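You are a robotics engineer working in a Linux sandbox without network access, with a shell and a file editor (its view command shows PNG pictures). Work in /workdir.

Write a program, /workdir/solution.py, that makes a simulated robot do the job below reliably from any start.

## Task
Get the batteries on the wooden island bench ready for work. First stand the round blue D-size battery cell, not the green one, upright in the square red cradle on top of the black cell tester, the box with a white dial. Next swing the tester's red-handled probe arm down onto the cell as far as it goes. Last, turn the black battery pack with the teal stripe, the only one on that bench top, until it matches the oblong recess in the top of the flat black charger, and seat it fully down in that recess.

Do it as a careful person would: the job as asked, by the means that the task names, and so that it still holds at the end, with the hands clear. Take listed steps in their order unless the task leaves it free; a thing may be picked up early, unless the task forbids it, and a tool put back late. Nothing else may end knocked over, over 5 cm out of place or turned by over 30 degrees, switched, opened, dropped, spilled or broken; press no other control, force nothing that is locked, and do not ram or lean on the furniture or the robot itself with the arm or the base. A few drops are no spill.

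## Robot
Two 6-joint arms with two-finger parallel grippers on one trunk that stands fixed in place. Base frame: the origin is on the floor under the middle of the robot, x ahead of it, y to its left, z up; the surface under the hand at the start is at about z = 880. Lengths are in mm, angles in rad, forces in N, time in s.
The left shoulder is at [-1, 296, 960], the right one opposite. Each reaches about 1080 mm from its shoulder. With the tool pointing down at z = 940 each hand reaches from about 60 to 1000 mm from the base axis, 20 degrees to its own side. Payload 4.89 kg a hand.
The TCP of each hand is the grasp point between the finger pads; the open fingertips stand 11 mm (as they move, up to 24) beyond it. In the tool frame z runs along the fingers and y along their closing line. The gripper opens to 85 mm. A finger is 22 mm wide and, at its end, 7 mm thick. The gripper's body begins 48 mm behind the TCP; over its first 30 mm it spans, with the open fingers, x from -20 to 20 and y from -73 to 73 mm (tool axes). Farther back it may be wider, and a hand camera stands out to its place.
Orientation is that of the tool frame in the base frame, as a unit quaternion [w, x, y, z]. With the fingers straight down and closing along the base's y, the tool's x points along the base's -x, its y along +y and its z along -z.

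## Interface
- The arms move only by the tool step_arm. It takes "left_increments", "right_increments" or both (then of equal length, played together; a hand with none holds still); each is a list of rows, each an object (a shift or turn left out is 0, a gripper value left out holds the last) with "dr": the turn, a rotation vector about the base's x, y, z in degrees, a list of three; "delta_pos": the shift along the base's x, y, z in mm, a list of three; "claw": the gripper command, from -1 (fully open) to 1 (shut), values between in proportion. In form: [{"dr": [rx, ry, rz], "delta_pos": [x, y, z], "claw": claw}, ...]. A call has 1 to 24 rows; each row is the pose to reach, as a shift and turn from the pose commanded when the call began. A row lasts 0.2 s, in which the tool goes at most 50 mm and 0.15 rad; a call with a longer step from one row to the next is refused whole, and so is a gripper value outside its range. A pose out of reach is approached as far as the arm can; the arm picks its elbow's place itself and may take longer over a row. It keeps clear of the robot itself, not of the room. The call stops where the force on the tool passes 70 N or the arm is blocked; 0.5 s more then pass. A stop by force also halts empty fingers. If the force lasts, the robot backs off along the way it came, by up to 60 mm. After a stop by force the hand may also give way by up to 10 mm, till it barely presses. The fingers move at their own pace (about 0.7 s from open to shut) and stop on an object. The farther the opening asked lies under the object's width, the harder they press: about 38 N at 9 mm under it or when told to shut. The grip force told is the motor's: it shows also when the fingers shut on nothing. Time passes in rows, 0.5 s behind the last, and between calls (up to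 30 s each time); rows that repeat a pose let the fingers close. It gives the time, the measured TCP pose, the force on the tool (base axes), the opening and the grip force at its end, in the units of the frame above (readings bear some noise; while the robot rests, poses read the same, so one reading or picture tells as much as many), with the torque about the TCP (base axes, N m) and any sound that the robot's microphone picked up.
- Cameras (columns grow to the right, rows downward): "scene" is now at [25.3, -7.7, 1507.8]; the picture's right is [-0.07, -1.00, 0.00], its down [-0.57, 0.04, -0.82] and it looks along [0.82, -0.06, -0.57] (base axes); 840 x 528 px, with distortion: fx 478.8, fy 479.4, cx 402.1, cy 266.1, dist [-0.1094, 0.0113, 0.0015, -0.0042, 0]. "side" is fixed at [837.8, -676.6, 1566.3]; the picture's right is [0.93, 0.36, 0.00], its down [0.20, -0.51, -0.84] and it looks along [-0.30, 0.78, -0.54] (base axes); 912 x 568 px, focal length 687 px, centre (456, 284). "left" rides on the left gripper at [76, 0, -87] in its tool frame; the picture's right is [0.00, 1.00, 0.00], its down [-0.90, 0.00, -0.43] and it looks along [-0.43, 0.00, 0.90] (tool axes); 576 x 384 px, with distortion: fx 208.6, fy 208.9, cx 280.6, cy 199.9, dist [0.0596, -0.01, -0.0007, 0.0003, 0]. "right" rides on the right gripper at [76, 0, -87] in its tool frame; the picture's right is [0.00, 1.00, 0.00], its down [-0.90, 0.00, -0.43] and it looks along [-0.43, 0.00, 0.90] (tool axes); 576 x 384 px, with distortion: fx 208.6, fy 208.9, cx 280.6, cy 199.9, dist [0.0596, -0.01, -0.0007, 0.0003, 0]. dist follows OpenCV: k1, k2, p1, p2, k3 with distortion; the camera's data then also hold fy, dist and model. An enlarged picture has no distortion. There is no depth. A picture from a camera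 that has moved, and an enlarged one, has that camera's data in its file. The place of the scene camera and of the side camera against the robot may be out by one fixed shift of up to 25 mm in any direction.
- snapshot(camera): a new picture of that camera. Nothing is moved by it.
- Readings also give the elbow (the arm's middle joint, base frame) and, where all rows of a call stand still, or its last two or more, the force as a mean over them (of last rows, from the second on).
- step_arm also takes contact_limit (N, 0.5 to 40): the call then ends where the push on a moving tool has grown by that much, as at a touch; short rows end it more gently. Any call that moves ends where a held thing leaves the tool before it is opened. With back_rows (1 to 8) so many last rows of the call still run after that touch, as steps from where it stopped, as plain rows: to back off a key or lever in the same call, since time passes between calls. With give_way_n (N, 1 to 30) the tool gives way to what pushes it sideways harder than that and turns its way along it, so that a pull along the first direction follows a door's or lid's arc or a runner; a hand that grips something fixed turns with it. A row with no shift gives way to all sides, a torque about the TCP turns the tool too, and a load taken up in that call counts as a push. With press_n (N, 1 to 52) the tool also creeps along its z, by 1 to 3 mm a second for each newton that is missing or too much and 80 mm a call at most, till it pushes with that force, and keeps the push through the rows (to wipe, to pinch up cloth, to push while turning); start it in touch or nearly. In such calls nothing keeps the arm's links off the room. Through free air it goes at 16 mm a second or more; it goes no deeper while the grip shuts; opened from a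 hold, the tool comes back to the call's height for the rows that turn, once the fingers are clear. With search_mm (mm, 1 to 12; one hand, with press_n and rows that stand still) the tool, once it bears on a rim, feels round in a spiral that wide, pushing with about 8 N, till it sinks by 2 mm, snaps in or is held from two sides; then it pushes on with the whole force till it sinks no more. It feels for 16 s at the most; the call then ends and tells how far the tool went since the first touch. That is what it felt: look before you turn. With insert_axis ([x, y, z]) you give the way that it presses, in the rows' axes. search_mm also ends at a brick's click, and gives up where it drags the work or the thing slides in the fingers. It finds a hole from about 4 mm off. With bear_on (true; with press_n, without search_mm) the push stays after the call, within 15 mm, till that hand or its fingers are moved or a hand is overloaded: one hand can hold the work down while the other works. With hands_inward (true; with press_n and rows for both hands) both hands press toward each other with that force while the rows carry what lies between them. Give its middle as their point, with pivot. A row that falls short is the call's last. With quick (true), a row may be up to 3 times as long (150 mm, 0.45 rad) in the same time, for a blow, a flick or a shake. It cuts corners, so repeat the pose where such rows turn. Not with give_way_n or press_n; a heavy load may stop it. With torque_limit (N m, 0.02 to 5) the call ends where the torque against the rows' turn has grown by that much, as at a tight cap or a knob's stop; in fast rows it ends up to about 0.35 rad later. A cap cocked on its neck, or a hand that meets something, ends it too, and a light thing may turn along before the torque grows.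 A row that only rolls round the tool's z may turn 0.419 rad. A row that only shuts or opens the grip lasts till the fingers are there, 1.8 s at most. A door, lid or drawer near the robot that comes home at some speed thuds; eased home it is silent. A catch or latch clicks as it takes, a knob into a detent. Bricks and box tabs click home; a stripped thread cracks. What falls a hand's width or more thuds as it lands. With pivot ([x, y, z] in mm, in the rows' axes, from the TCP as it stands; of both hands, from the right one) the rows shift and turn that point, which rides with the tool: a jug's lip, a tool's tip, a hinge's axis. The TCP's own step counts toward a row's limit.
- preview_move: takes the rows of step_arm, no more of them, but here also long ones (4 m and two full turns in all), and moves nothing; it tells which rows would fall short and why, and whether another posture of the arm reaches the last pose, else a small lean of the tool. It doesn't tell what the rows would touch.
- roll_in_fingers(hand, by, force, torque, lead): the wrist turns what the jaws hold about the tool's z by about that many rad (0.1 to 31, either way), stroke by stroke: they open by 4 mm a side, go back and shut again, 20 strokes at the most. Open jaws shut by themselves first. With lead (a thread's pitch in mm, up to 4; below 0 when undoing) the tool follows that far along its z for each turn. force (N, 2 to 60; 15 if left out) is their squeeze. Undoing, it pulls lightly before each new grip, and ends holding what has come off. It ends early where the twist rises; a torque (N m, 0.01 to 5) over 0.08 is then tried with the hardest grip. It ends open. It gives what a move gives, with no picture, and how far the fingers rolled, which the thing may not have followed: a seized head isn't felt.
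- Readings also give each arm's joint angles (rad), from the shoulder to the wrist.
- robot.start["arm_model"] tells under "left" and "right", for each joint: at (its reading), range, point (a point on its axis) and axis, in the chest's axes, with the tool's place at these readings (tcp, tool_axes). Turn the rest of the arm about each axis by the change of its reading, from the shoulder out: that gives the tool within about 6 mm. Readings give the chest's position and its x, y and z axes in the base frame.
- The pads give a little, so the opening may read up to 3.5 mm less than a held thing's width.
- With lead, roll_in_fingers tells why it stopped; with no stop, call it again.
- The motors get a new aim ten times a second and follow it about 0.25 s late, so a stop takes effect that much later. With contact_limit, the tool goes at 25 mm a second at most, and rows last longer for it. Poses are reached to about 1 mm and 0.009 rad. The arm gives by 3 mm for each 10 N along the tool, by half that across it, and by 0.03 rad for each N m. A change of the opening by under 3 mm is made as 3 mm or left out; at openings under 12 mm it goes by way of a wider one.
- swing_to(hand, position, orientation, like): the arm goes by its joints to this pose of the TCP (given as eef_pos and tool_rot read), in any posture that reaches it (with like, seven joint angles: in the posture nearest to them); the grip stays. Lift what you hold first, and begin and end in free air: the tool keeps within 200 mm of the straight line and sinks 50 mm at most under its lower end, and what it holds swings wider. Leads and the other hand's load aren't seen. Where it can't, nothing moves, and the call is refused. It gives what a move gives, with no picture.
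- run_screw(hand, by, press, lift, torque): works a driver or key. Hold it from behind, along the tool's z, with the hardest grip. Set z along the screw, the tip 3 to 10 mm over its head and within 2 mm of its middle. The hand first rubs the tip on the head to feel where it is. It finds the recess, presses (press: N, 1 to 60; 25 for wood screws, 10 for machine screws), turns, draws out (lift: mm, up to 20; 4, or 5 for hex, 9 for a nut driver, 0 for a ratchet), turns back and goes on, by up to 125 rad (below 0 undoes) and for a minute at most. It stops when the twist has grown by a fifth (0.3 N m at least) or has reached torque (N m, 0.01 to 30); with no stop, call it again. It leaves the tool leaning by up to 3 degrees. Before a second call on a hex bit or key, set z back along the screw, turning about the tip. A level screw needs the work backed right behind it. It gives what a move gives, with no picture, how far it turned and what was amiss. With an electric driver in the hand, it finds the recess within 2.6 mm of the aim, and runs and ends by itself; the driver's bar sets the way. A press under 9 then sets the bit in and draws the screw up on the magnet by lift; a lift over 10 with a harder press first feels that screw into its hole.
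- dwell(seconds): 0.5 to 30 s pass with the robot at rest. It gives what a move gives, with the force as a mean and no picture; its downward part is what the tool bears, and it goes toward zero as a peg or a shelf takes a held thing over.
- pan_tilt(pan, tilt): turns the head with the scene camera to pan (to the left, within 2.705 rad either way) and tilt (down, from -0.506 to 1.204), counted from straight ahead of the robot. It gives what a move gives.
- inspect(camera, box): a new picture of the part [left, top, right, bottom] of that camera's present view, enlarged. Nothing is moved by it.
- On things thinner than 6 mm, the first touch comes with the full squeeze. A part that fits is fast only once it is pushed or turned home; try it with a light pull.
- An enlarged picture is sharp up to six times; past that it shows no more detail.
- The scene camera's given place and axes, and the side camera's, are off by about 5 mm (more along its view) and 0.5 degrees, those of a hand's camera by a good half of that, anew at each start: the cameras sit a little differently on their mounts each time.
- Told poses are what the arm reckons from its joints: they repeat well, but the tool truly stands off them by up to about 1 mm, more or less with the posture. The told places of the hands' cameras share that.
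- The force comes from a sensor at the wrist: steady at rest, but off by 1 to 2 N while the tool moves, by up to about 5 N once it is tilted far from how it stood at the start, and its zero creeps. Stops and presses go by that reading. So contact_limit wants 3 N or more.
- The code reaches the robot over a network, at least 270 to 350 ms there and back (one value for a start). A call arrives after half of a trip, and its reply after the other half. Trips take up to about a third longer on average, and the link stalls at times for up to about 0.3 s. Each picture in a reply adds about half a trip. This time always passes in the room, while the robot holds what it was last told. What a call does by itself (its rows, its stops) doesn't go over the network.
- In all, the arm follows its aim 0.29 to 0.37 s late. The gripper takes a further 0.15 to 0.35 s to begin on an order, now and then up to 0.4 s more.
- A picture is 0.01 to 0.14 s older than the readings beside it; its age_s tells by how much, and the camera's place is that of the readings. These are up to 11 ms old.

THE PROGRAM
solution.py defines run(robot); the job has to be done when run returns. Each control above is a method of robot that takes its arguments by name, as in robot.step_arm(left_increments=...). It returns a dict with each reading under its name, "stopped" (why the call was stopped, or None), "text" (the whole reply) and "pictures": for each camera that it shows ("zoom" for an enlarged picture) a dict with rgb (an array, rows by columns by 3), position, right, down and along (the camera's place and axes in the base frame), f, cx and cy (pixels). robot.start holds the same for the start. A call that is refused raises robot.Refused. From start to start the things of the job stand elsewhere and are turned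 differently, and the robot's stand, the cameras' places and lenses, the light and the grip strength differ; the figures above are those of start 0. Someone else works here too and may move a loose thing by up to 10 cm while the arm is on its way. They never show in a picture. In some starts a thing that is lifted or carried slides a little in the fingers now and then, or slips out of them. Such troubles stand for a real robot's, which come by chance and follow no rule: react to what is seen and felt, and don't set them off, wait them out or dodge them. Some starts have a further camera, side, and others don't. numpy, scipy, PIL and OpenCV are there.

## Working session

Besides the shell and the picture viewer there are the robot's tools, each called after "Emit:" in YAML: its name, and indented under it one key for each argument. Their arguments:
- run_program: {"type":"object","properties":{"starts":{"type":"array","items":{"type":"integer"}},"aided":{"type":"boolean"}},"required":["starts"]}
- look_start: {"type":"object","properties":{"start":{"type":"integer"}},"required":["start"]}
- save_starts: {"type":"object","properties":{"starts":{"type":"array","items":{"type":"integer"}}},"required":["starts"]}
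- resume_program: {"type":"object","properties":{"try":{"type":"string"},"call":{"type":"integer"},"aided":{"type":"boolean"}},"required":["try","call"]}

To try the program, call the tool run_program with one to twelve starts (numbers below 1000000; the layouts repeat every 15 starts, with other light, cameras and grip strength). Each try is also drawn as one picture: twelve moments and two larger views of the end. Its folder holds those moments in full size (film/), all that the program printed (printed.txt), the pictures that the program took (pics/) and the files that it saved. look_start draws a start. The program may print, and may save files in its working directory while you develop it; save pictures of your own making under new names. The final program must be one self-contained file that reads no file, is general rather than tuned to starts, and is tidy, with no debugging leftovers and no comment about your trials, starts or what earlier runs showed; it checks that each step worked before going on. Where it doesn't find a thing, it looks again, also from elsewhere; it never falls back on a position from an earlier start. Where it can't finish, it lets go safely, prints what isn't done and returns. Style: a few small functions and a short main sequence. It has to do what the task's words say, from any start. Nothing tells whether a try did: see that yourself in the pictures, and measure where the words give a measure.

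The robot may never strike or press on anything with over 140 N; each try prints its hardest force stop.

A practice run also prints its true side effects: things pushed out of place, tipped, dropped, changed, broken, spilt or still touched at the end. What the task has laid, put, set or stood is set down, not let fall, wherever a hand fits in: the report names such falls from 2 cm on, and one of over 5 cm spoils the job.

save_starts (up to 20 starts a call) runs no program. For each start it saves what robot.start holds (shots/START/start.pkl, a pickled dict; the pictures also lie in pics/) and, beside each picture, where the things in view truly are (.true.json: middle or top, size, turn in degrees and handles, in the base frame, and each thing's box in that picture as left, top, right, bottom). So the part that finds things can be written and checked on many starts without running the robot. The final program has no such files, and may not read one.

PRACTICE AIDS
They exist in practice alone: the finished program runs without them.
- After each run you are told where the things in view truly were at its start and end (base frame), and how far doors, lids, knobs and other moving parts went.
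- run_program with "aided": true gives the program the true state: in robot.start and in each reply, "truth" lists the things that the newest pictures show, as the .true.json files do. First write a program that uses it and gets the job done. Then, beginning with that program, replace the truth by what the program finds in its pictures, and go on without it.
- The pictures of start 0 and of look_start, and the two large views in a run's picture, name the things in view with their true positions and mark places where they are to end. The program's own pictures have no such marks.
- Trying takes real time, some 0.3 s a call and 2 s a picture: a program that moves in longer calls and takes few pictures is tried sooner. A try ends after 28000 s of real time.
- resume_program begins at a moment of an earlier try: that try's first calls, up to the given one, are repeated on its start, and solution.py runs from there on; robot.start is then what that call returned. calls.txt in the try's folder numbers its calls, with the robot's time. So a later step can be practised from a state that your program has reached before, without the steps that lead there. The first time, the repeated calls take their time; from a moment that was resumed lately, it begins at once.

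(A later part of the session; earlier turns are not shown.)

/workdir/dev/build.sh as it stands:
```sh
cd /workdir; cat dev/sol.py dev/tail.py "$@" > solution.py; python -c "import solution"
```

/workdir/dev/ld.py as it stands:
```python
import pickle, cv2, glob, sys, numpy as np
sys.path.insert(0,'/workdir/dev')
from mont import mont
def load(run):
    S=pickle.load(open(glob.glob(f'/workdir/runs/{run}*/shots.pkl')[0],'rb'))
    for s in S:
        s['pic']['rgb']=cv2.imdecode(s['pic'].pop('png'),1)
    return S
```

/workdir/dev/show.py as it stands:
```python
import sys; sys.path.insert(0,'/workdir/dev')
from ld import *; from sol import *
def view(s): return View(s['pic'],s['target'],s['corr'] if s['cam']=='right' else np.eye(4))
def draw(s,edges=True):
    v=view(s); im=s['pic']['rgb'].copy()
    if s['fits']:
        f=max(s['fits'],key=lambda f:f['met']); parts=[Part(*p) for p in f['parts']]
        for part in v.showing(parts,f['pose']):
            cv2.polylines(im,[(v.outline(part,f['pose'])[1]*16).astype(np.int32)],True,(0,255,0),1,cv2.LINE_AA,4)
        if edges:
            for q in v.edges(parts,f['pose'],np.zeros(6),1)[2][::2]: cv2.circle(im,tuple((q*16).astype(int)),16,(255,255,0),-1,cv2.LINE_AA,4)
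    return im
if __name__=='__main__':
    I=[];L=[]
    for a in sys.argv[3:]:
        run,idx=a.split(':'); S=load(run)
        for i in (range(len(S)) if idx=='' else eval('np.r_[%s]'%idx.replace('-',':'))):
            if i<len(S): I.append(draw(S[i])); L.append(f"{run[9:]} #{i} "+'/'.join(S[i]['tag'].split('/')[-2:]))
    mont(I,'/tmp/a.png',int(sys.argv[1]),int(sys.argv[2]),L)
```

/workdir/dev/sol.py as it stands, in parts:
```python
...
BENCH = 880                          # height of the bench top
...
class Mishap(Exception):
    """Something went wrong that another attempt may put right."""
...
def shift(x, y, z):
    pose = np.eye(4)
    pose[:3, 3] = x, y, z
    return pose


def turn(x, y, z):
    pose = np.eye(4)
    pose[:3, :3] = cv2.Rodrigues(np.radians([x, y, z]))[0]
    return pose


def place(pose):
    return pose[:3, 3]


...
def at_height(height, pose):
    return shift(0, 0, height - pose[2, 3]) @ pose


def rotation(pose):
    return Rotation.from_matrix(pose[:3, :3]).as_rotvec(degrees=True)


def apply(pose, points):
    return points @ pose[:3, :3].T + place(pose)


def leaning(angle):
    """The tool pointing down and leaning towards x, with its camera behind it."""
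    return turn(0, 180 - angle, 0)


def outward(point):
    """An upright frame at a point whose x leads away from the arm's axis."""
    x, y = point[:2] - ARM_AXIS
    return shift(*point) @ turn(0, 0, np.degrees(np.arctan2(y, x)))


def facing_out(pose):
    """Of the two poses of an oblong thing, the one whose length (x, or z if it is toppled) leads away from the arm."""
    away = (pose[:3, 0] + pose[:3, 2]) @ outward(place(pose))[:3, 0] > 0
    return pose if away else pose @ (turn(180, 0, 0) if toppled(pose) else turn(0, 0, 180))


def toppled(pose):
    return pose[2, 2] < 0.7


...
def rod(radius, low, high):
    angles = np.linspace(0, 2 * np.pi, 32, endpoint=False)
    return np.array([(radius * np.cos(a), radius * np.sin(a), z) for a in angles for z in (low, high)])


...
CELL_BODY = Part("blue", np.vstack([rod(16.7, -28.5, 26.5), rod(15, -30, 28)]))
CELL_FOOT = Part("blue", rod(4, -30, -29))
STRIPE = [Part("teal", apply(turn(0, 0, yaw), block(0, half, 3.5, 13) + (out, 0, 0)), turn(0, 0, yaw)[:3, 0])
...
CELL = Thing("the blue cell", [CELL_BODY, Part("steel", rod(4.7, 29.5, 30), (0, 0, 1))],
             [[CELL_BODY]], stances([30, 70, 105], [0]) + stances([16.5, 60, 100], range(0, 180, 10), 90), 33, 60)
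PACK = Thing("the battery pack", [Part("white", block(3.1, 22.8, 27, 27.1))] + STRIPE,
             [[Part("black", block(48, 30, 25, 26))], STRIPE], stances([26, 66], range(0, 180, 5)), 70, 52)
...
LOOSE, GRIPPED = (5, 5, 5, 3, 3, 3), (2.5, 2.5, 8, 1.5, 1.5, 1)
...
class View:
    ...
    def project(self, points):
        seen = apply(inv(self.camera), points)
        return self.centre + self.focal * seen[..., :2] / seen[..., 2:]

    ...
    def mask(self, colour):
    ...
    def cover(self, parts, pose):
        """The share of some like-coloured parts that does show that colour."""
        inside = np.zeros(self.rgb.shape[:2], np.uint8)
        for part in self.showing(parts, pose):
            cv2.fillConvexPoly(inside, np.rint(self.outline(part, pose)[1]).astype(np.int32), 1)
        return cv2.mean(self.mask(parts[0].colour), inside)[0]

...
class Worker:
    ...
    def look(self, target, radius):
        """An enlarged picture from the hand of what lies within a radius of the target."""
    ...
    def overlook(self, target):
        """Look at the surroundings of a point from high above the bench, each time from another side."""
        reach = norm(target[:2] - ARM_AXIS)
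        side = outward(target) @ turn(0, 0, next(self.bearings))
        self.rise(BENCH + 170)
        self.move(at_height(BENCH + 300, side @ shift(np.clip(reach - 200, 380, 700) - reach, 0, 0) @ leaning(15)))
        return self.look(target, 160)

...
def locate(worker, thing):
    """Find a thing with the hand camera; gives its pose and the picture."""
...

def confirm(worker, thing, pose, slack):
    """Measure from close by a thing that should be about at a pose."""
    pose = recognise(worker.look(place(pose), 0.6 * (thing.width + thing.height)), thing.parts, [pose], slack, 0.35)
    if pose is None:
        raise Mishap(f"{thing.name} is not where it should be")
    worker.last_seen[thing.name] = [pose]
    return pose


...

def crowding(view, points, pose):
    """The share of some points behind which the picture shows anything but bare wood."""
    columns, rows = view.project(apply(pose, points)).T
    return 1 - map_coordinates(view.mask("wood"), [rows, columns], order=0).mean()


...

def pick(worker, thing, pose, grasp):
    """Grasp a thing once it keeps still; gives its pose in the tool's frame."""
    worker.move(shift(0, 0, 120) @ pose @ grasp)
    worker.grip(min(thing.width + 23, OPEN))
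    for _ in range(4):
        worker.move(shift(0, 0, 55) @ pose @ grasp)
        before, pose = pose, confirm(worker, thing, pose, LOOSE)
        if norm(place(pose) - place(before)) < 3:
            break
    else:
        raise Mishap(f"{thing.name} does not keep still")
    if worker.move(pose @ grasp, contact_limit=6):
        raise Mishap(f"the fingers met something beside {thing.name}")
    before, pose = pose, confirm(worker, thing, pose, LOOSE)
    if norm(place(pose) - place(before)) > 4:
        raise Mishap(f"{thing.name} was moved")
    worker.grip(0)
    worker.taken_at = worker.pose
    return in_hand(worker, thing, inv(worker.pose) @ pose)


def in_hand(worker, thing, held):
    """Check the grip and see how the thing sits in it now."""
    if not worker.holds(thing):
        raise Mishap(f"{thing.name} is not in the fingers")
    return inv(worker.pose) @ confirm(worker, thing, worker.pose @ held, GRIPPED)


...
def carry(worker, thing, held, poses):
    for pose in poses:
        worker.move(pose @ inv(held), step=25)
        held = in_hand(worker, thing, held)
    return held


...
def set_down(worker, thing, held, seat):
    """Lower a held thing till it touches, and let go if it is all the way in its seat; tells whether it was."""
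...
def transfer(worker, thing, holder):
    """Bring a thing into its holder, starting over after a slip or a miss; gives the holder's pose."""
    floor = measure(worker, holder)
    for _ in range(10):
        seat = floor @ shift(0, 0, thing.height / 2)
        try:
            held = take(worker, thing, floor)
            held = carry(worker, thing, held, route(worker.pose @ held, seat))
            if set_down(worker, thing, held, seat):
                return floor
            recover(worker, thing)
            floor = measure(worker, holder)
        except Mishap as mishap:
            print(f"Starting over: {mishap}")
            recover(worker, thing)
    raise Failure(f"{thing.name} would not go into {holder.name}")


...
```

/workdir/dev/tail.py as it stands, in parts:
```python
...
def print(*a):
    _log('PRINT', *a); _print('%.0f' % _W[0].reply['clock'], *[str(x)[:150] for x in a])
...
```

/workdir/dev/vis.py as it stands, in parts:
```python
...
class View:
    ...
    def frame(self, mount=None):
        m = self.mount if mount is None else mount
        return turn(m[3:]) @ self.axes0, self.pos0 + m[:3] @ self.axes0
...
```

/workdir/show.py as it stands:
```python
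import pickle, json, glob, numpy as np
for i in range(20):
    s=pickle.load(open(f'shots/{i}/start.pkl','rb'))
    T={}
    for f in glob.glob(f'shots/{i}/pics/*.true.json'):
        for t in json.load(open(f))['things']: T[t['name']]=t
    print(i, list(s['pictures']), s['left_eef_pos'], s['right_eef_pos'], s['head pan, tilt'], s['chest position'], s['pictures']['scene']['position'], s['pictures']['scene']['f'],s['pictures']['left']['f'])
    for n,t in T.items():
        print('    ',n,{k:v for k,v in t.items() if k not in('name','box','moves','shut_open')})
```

```bash
cd /workdir && cut -c1-190 runs/011_start46/log.txt
```

```text
  98.0    #0 measure:cradle/locate:cradle red met 0.55 cov 0.63 (834.4 -15.6 955.0 yaw 45.9 tilt 0.0) moved 11.7 err [10.4  9.4  0. ] tilt None
  98.0    #0 measure:cradle/locate:cradle red met 1.00 cov 0.78 (825.2 -24.9 955.0 yaw 45.0 tilt 0.0) moved 1.2 err [1.2 0.1 0. ] tilt None
  98.0    #0 measure:cradle/locate:cradle red met 1.00 cov 0.78 (825.2 -24.9 955.0 yaw 45.0 tilt 0.0) moved 1.2 err [1.2 0.1 0. ] tilt None
 100.7   #1 transfer:cell/measure:cradle red met 0.98 cov 0.72 (825.5 -24.6 955.0 yaw 45.2 tilt 0.0) moved 0.4 err [1.5 0.4 0. ] tilt None
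 104.0   #2 transfer:cell/locate:cell blue met 0.91 cov 0.79 (679.2 -170.9 896.5 yaw 129.4 tilt 90.0) moved 1.0 err [-0.8  1.1 -0.5] tilt 90
 104.0   #2 transfer:cell/locate:cell blue met 0.37 cov 0.61 (653.6 -191.8 940.0 yaw 129.5 tilt 90.0) moved 4.9 err [-26.4 -19.8  43. ] tilt 90
 104.0   #2 transfer:cell/locate:cell blue met 0.37 cov 0.45 (609.7 -207.1 980.0 yaw 129.6 tilt 90.0) moved 10.4 err [-70.3 -35.1  83. ] tilt 90
 104.0   #2 transfer:cell/locate:cell blue met 0.22 cov 0.51 (661.5 -196.3 910.0 yaw 0.7 tilt 0.0) moved 19.5 err [-18.5 -24.3  13. ] tilt 90
 104.0   #2 transfer:cell/locate:cell blue met 0.19 cov 0.35 (619.7 -204.2 950.0 yaw -0.0 tilt 0.0) moved 23.0 err [-60.3 -32.2  53. ] tilt 90
 104.0   #2 transfer:cell/locate:cell blue met 0.09 cov 0.05 (650.9 -141.1 910.0 yaw 0.0 tilt 0.0) moved 5.0 err [-29.1  30.9  13. ] tilt 90
 113.0    #4 lay_out/pick:cell blue met 0.98 cov 0.94 (680.6 -171.9 897.2 yaw 130.3 tilt 91.5) moved 1.9 err [0.6 0.1 0.2] tilt 90
 113.0    arm None [678.2, -167.7, 906.7] [-0.4, -0.3, 0.3] 56.2 []
 116.7    #5 lay_out/pick:cell blue met 0.92 cov 0.92 (681.0 -171.8 896.6 yaw 136.0 tilt 90.8) moved 0.7 err [ 1.   0.2 -0.4] tilt 90
 119.6    #6 lay_out/pick:cell blue met 0.62 cov 0.93 (681.4 -171.4 895.9 yaw 140.5 tilt 90.2) moved 0.9 err [ 1.4 -0.4 -0.1] tilt 90
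 119.6    arm stopped in row 4 (right hand): the held thing left the tool; the commanded pose is now the measured one [677.8, -168.5, 985.0] [-0.5, 0.3, -0.4] 15.2 []
 121.7    RAISE carry:cell stopped in row 4 (right hand): the held thing left the tool; the commanded pose is now the measured one
 121.7  PRINT Starting over: stopped in row 4 (right hand): the held thing left the tool; the commanded pose is now the measured one
 129.9   #7 transfer:cell/locate:cell blue met 0.91 cov 0.80 (678.1 -166.5 896.5 yaw 130.4 tilt 90.0) moved 0.8 err [ 0.1  0.5 -0.5] tilt 90
 129.9   #7 transfer:cell/locate:cell blue met 0.44 cov 0.61 (643.7 -185.9 940.0 yaw 129.0 tilt 90.0) moved 5.5 err [-34.3 -18.9  43. ] tilt 90
 129.9   #7 transfer:cell/locate:cell blue met 0.37 cov 0.45 (612.2 -203.0 980.0 yaw 128.6 tilt 90.0) moved 9.0 err [-65.8 -36.   83. ] tilt 90
 129.9   #7 transfer:cell/locate:cell blue met 0.24 cov 0.67 (894.0 -379.9 896.5 yaw 130.8 tilt 90.0) moved 13.8 err [ 216.  -212.9   -0.5] tilt 90
 129.9   #7 transfer:cell/locate:cell blue met 0.27 cov 0.51 (657.9 -188.7 910.0 yaw -1.2 tilt 0.0) moved 19.5 err [-20.1 -21.7  13. ] tilt 90
 129.9   #7 transfer:cell/locate:cell blue met 0.14 cov 0.54 (674.8 -181.4 910.0 yaw -0.2 tilt 0.0) moved 13.2 err [ -3.2 -14.4  13. ] tilt 90
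 139.4    #9 lay_out/pick:cell blue met 0.93 cov 0.94 (679.5 -167.2 897.0 yaw 173.8 tilt 90.6) moved 1.7 err [ 1.5 -0.2  0. ] tilt 90
 139.4    arm None [675.9, -163.1, 907.5] [-0.1, -0.6, 0.8] 56.2 []
 143.1    #10 lay_out/pick:cell blue met 0.87 cov 0.92 (679.5 -167.2 897.0 yaw 169.0 tilt 90.8) moved 0.1 err [ 1.5 -0.2  0. ] tilt 90
 145.4    #11 lay_out/pick:cell blue met 0.63 cov 0.93 (679.7 -167.3 895.8 yaw -133.8 tilt 89.9) moved 1.3 err [ 0.7 -0.3 -0.2] tilt 90
 147.7    #12 lay_out/carry:cell blue met 0.71 cov 0.94 (680.5 -167.8 974.8 yaw -126.0 tilt 89.8) moved 0.6 err [ 1.5 -0.8 -0.2] tilt 90
 151.4    #13 lay_out/carry:cell blue met 0.72 cov 0.94 (550.8 -231.5 974.6 yaw -175.9 tilt 90.2) moved 1.4 err [ 0.8  0.5 -0.4] tilt 90
 153.8    arm stopped in row 1 (right hand): the force on the tool changed by as much as was asked; the commanded pose now lies on the row's line, as far along as the tool got [544.8, -232.4
 156.3    #15 lay_out/set_down:cell blue met 0.70 cov 0.91 (549.9 -231.0 895.9 yaw 167.3 tilt 90.1) moved 0.5 err [ 0.9  0.  -0.1] tilt 90
 161.5    #16 lay_out/set_down:cell blue met 0.92 cov 0.94 (549.8 -230.8 896.0 yaw -92.9 tilt 90.1) moved 0.7 err [0.8 0.2 0. ] tilt 90
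 166.9   #17 transfer:cell/pick:cell blue met 0.91 cov 0.95 (549.4 -231.2 896.7 yaw -51.2 tilt 89.7) moved 1.1 err [ 0.4 -0.2  0.7] tilt 90
 166.9   arm None [565.3, -224.6, 908.2] [1.3, 0.3, 0.3] 56.2 []
 170.6   #18 transfer:cell/pick:cell blue met 0.91 cov 0.95 (549.3 -230.9 896.3 yaw -87.4 tilt 90.3) moved 0.5 err [0.3 0.1 0.3] tilt 90
 172.8   #19 transfer:cell/pick:cell blue met 0.67 cov 0.95 (549.4 -231.6 896.4 yaw -95.9 tilt 90.5) moved 0.7 err [ 0.4 -0.6  0.4] tilt 90
 172.8   arm stopped in row 5 (right hand): the held thing left the tool; the commanded pose is now the measured one [565.2, -224.8, 1005.3] [0.5, 0.3, 0.3] 0.0 []
 175.1   RAISE carry:cell stopped in row 5 (right hand): the held thing left the tool; the commanded pose is now the measured one
 175.1  PRINT Starting over: stopped in row 5 (right hand): the held thing left the tool; the commanded pose is now the measured one
 182.5   #20 transfer:cell/locate:cell blue met 0.92 cov 0.92 (549.4 -233.0 896.5 yaw 22.4 tilt 90.0) moved 0.4 err [ 1.4 -1.  -0.5] tilt 90
 182.5   #20 transfer:cell/locate:cell blue met 0.28 cov 0.84 (539.9 -231.2 910.0 yaw 0.4 tilt 0.0) moved 3.9 err [-8.1  0.8 13. ] tilt 90
 182.5   #20 transfer:cell/locate:cell blue met 0.27 cov 0.71 (514.0 -240.4 950.0 yaw -0.8 tilt 0.0) moved 5.4 err [-34.   -8.4  53. ] tilt 90
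 182.5   #20 transfer:cell/locate:cell blue met 0.31 cov 0.68 (514.0 -235.0 940.0 yaw 11.1 tilt 90.0) moved 6.4 err [-34.  -3.  43.] tilt 90
 182.5   #20 transfer:cell/locate:cell blue met 0.24 cov 0.58 (493.9 -240.9 985.0 yaw -0.7 tilt 0.0) moved 8.0 err [-54.1  -8.9  88. ] tilt 90
 182.5   #20 transfer:cell/locate:cell blue met 0.19 cov 0.67 (558.4 -229.3 910.0 yaw -0.1 tilt 0.0) moved 8.1 err [10.4  2.7 13. ] tilt 90
 190.2    #22 lay_out/pick:cell blue met 0.92 cov 0.94 (549.3 -232.2 896.9 yaw -111.8 tilt 90.6) moved 0.9 err [ 1.3 -0.2 -0.1] tilt 90
 190.2    arm None [545.0, -234.6, 906.5] [0.2, -0.1, 0.5] 56.2 []
 193.8    #23 lay_out/pick:cell blue met 0.87 cov 0.92 (549.4 -231.9 896.4 yaw -111.5 tilt 90.5) moved 0.6 err [ 1.4  0.1 -0.6] tilt 90
 196.8    #24 lay_out/pick:cell blue met 0.69 cov 0.91 (550.3 -233.1 895.5 yaw -96.0 tilt 90.2) moved 1.8 err [ 1.3 -0.1 -0.5] tilt 90
 199.1    #25 lay_out/carry:cell blue met 0.72 cov 0.93 (549.5 -233.0 975.4 yaw -74.6 tilt 90.1) moved 0.6 err [ 1.5 -0.   0.4] tilt 90
 201.6    #26 lay_out/carry:cell blue met 0.72 cov 0.92 (600.6 -321.9 974.7 yaw -61.1 tilt 90.0) moved 0.3 err [ 0.6  0.1 -0.3] tilt 90
 203.9    arm stopped in row 1 (right hand): the force on the tool changed by as much as was asked; the commanded pose now lies on the row's line, as far along as the tool got [594.6, -323.3
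 206.4    #28 lay_out/set_down:cell blue met 0.70 cov 0.90 (600.1 -322.7 895.7 yaw 5.8 tilt 89.8) moved 0.3 err [ 1.1  0.3 -0.3] tilt 90
 211.6    #29 lay_out/set_down:cell blue met 0.92 cov 0.94 (599.8 -322.8 896.3 yaw -165.2 tilt 90.2) moved 0.6 err [ 0.8 -0.8  0.3] tilt 90
 217.2   #30 transfer:cell/pick:cell blue met 0.91 cov 0.95 (599.7 -322.6 896.6 yaw -56.0 tilt 89.7) moved 0.5 err [ 0.7 -0.6  0.6] tilt 90
 217.2   arm None [616.4, -319.2, 908.1] [1.1, 0.5, 0.5] 56.6 []
 220.8   #31 transfer:cell/pick:cell blue met 0.91 cov 0.95 (599.5 -322.4 896.2 yaw -82.6 tilt 90.0) moved 0.5 err [ 0.5 -0.4  0.2] tilt 90
 223.2   #32 transfer:cell/pick:cell blue met 0.64 cov 0.94 (599.5 -322.6 896.2 yaw -97.5 tilt 90.2) moved 0.2 err [0.5 0.4 0.2] tilt 90
 225.9   #33 transfer:cell/carry:cell blue met 0.73 cov 0.95 (599.3 -322.6 1025.0 yaw -113.9 tilt 90.5) moved 0.1 err [ 0.3  0.4 -0. ] tilt 90
 230.2   #34 transfer:cell/carry:cell blue met 0.70 cov 0.83 (780.3 -70.8 1024.9 yaw 45.1 tilt 0.4) moved 1.4 err [1.3 0.2 0.9] tilt 1
 232.5   #35 transfer:cell/carry:cell blue met 0.73 cov 0.84 (826.1 -24.8 1020.9 yaw 45.1 tilt 0.4) moved 3.7 err [1.1 0.2 0.9] tilt 1
 234.2   arm stopped in row 1 (right hand): the force on the tool changed by as much as was asked; the commanded pose now lies on the row's line, as far along as the tool got [816.1, -33.3, 
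 236.8   #36 transfer:cell/set_down:cell blue met 0.37 cov 0.64 (825.5 -25.2 985.7 yaw 45.1 tilt 0.5) moved 1.0 err [ 0.5 -0.2  0.7] tilt 1
 241.9   #37 transfer:cell/set_down:cell blue met 0.64 cov 0.76 (824.8 -25.9 985.6 yaw 45.2 tilt 0.7) moved 1.5 err [-0.2 -1.9  0.6] tilt 0
 246.3   #38 lower_probe/probe_angle red met 1.00 cov 0.98 (854.4 4.3 1017.1 yaw 45.2 tilt 0.5) moved 0.1 true 0.0
 246.3   #38 lower_probe/probe_angle red met 0.74 cov 0.82 (854.8 4.6 1016.9 yaw 45.2 tilt 9.0) moved 0.4 true 0.0
 246.3   #38 lower_probe/probe_angle red met 0.15 cov 0.37 (854.3 4.5 1017.0 yaw 45.5 tilt 29.4) moved 0.1 true 0.0
 246.3   #38 lower_probe/probe_angle red met 0.00 cov 0.00 (854.4 4.4 1017.0 yaw 45.2 tilt 45.0) moved 0.0 true 0.0
 246.3   #38 lower_probe/probe_angle red met 0.17 cov 0.00 (854.3 4.6 1017.0 yaw 49.4 tilt 59.5) moved 0.2 true 0.0
 246.3   #38 lower_probe/probe_angle red met 0.18 cov 0.25 (853.5 5.1 1017.0 yaw 69.7 tilt 76.9) moved 1.0 true 0.0
 246.3   #38 lower_probe/probe_angle red met 0.00 cov 0.23 (854.4 4.4 1017.0 yaw 45.2 tilt 90.0) moved 0.0 true 0.0
 258.2  arm stopped in row 7 (right hand): the force on the tool changed by as much as was asked; the commanded pose now lies on the row's line, as far along as the tool got [789.7, -60.9, 1
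 265.4   #39 lower_probe/probe_angle red met 0.00 cov 0.00 (854.4 4.4 1017.0 yaw 45.2 tilt 0.0) moved 0.0 true 89.2
 265.4   #39 lower_probe/probe_angle red met 0.00 cov 0.00 (854.4 4.4 1017.0 yaw 45.2 tilt 15.0) moved 0.0 true 89.2
 265.4   #39 lower_probe/probe_angle red met 0.00 cov 0.00 (854.4 4.4 1017.0 yaw 45.2 tilt 30.0) moved 0.0 true 89.2
 265.4   #39 lower_probe/probe_angle red met 0.00 cov 0.00 (854.4 4.4 1017.0 yaw 45.2 tilt 45.0) moved 0.0 true 89.2
 265.4   #39 lower_probe/probe_angle red met 0.12 cov 0.04 (854.3 4.5 1017.0 yaw 51.0 tilt 61.2) moved 0.1 true 89.2
 265.4   #39 lower_probe/probe_angle red met 0.56 cov 0.85 (854.7 4.7 1016.9 yaw 38.9 tilt 81.2) moved 0.4 true 89.2
 265.4   #39 lower_probe/probe_angle red met 0.80 cov 0.98 (854.5 4.4 1017.0 yaw 44.6 tilt 88.7) moved 0.1 true 89.2
 265.4 end
```

View /workdir/runs/011_start46/film.png

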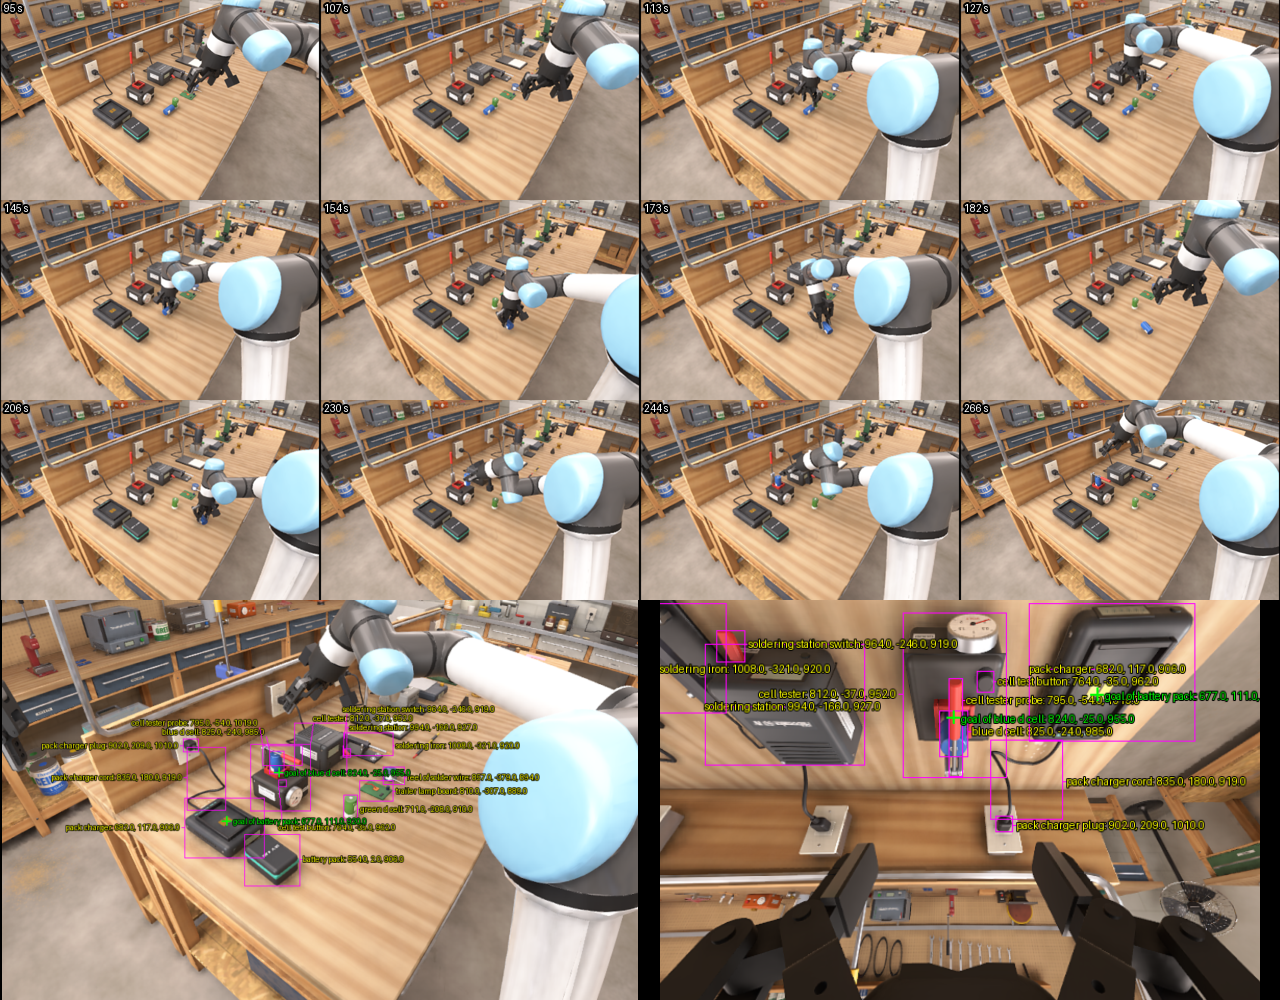

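```bash
cd /workdir && python dev/show.py 4 480 011_start46:2,3,6,14,15,18,20,21,34,35,36,37
```

```text
(no output)
```

View /tmp/a.png

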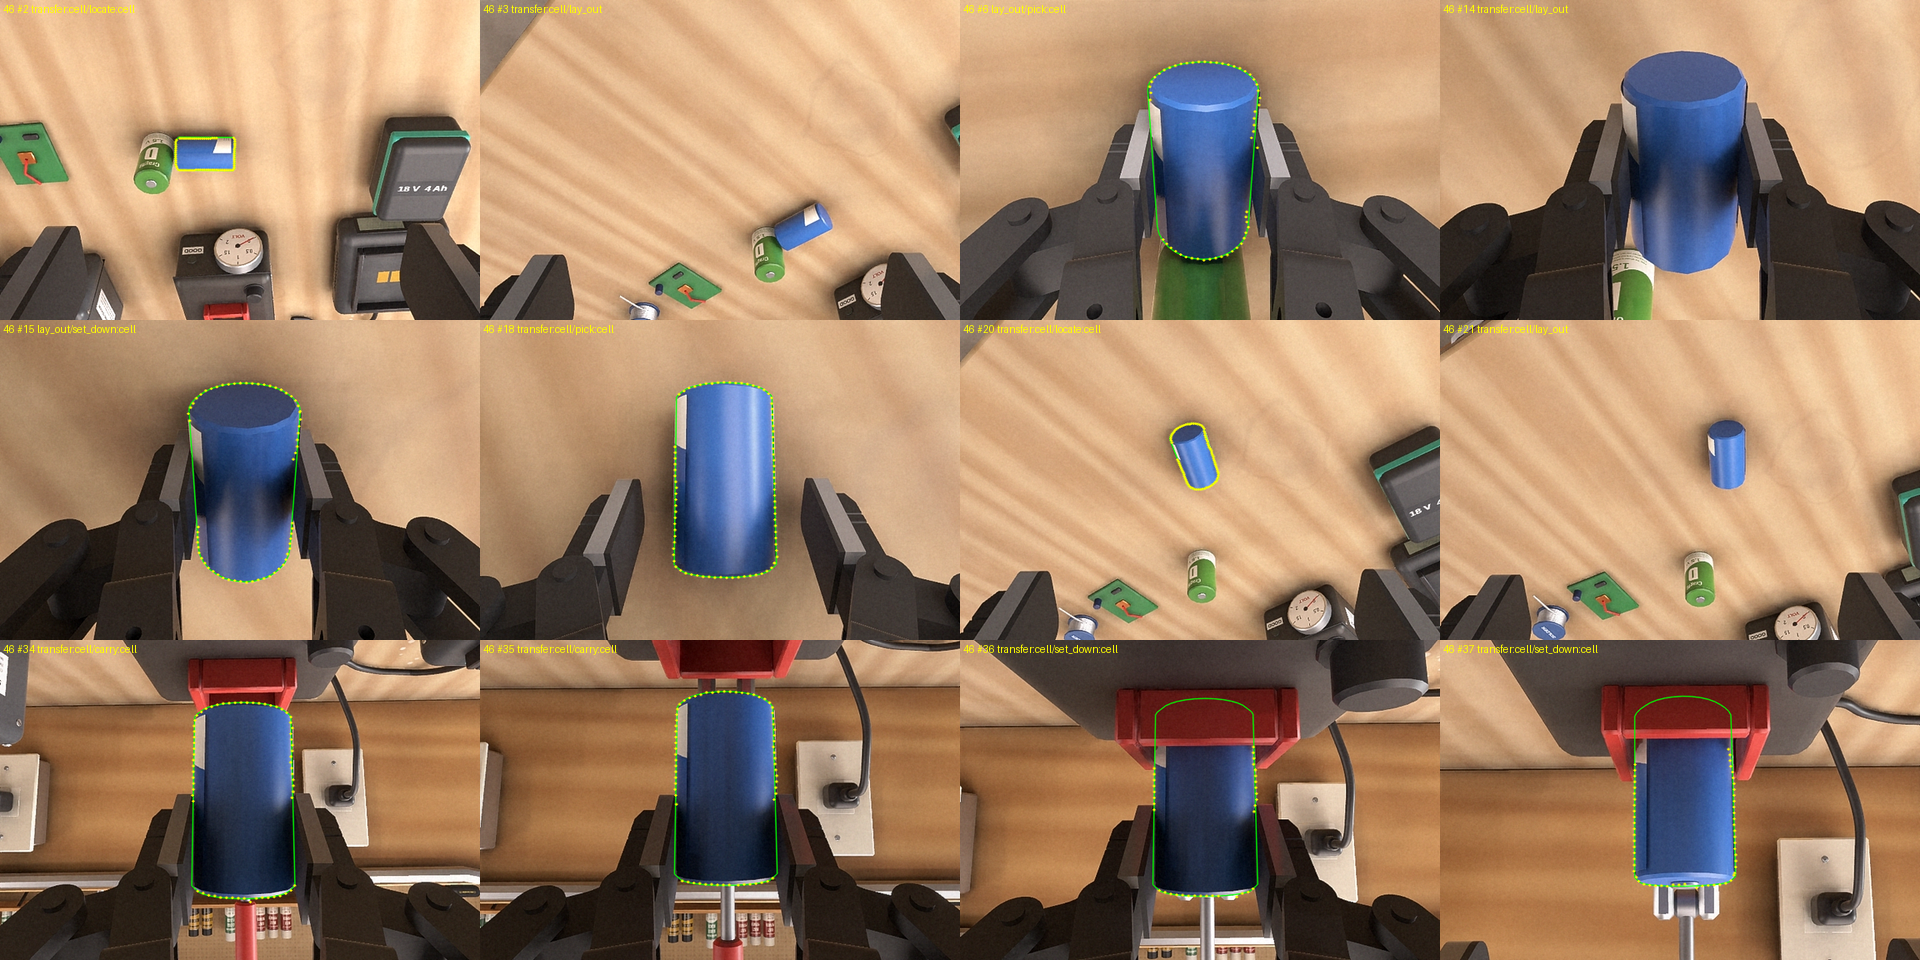

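```bash
cd /workdir && python - <<'EOF'
s=open('dev/sol.py').read()
def rep(a,b,n=1):
    global s
    assert s.count(a)==n,(a,s.count(a))
    s=s.replace(a,b)
rep('''def confirm(worker, thing, pose, slack):''','''def confirm(worker, thing, pose, slack, least=0.35):''')
rep('''thing.parts, [pose], slack, 0.35)''','''thing.parts, [pose], slack, least)''')
rep('''worker.pose @ held, GRIPPED)''','''worker.pose @ held, GRIPPED, least=0.2)''')
a=s.index('def crowding'); b=s.index('def pick(')
s=s[:a]+'''# Room that the hand needs round a standing cell, and on the bench round a lying one.
ROOM_STANDING = np.array([(x, side * y, z) for x in (-12, 0, 12) for side in (-1, 1)
                          for y, z in ((30, 10), (34, 25), (40, 25), (46, 25), (58, 45), (70, 50))] + [(-103, 0, 45)])
ROOM_LYING = np.mgrid[0:1, -70:71:10, -50:111:10].reshape(3, -1).T


def crowding(view, room, pose):
    """The share of some points round the cell at which the picture shows neither it nor bare wood."""
    columns, rows = view.project(apply(pose, room)).T
    return 1 - map_coordinates(view.mask("wood") | view.mask("blue"), [rows, columns], order=0).mean()


def roomiest(view, pose, cradle):
    """Turn the pose of a standing cell so that fingers and camera come down where there is room."""
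    pose = pose @ turn(0, 0, rotation(inv(pose) @ cradle)[2])
    yaws = range(-90, 51, 10) if pose[2, 3] < BENCH + 90 else [0]
    yaw = min(yaws, key=lambda yaw: crowding(view, ROOM_STANDING, pose @ turn(0, 0, yaw)) + abs(yaw) / 1000)
    return pose @ turn(0, 0, yaw)


def lies_ready(view, pose):
    """Whether a toppled cell has its cap leading away from the arm, and room all round."""
    away = pose[:3, 2] @ outward(place(pose))[:3, 0] > 0.7
    return away and view.cover([CELL_FOOT], pose) > 0.8 and crowding(view, ROOM_LYING, pose) < 0.05


def lay_out(worker, pose, cradle):
    """Lay a toppled cell on bare wood before the tester, its cap leading away from the arm; gives its new pose."""
    spots = [at_height(BENCH + CELL.width / 2, outward(apply(cradle, (-ahead, aside, 0)))) @ turn(0, 90, 0)
             for ahead in (340, 310, 370, 280) for aside in (0, -50, 50, -100, 100)]
    view = worker.overlook(place(spots[0]))
    goal, height = min(spots, key=lambda spot: crowding(view, ROOM_LYING, spot)), max(pose[2, 3], BENCH + 60) + 35
    held = pick(worker, CELL, pose, shift(-10, 0, -5) @ leaning(90))
    held = carry(worker, CELL, held, [at_height(height, worker.pose @ held), at_height(height, goal)])
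    if worker.look(place(worker.pose), 50).cover([CELL_FOOT], worker.pose @ held) < 0.8:
        goal = goal @ turn(-150, 0, 0)
    if not set_down(worker, CELL, held, goal):
        raise Mishap("the cell could not be laid down")
    return facing_out(goal)


def take(worker, thing, holder):
    """Find a thing and grasp it in a way that suits its holder; gives its pose in the tool's frame."""
    pose, view = locate(worker, thing)
    pose = facing_out(pose)
    if thing is PACK:
        return pick(worker, PACK, pose, shift(0, 0, 11) @ leaning(15))
    if not toppled(pose):
        return pick(worker, CELL, roomiest(view, pose, holder), shift(0, 0, 13) @ leaning(22))
    if not lies_ready(view, pose):
        pose = lay_out(worker, pose, holder)
    return pick(worker, CELL, pose, shift(-11, 0, 17) @ leaning(55))


'''+s[b:]
rep('''rod(4, -30, -29)''','''rod(6, -30, -29)''')
rep('''    for _ in range(10):
        seat''','''    for _ in range(15):
        seat''')
open('dev/sol.py','w').write(s)
EOF
python - <<'EOF'
import sys; sys.path.insert(0,'/workdir/dev')
from show import *
S=load('011_start46')
for i in (2,7,20):
    v=view(S[i]); p=facing_out(max(S[i]['fits'],key=lambda f:f['met'])['pose'])
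    print(i, v.cover([CELL_FOOT],p), crowding(v,ROOM_LYING,p), lies_ready(v,p))
for i in (13,26):
    v=view(S[i]); p=max(S[i]['fits'],key=lambda f:f['met'])['pose']; print(v.cover([CELL_FOOT],p))
EOF
sh dev/build.sh
```

```text
2 0.0 0.10196078431372546 False
7 0.3508771929824561 0.1098039215686275 False
20 1.0 0.0039215686274509665 True
1.0
1.0
```

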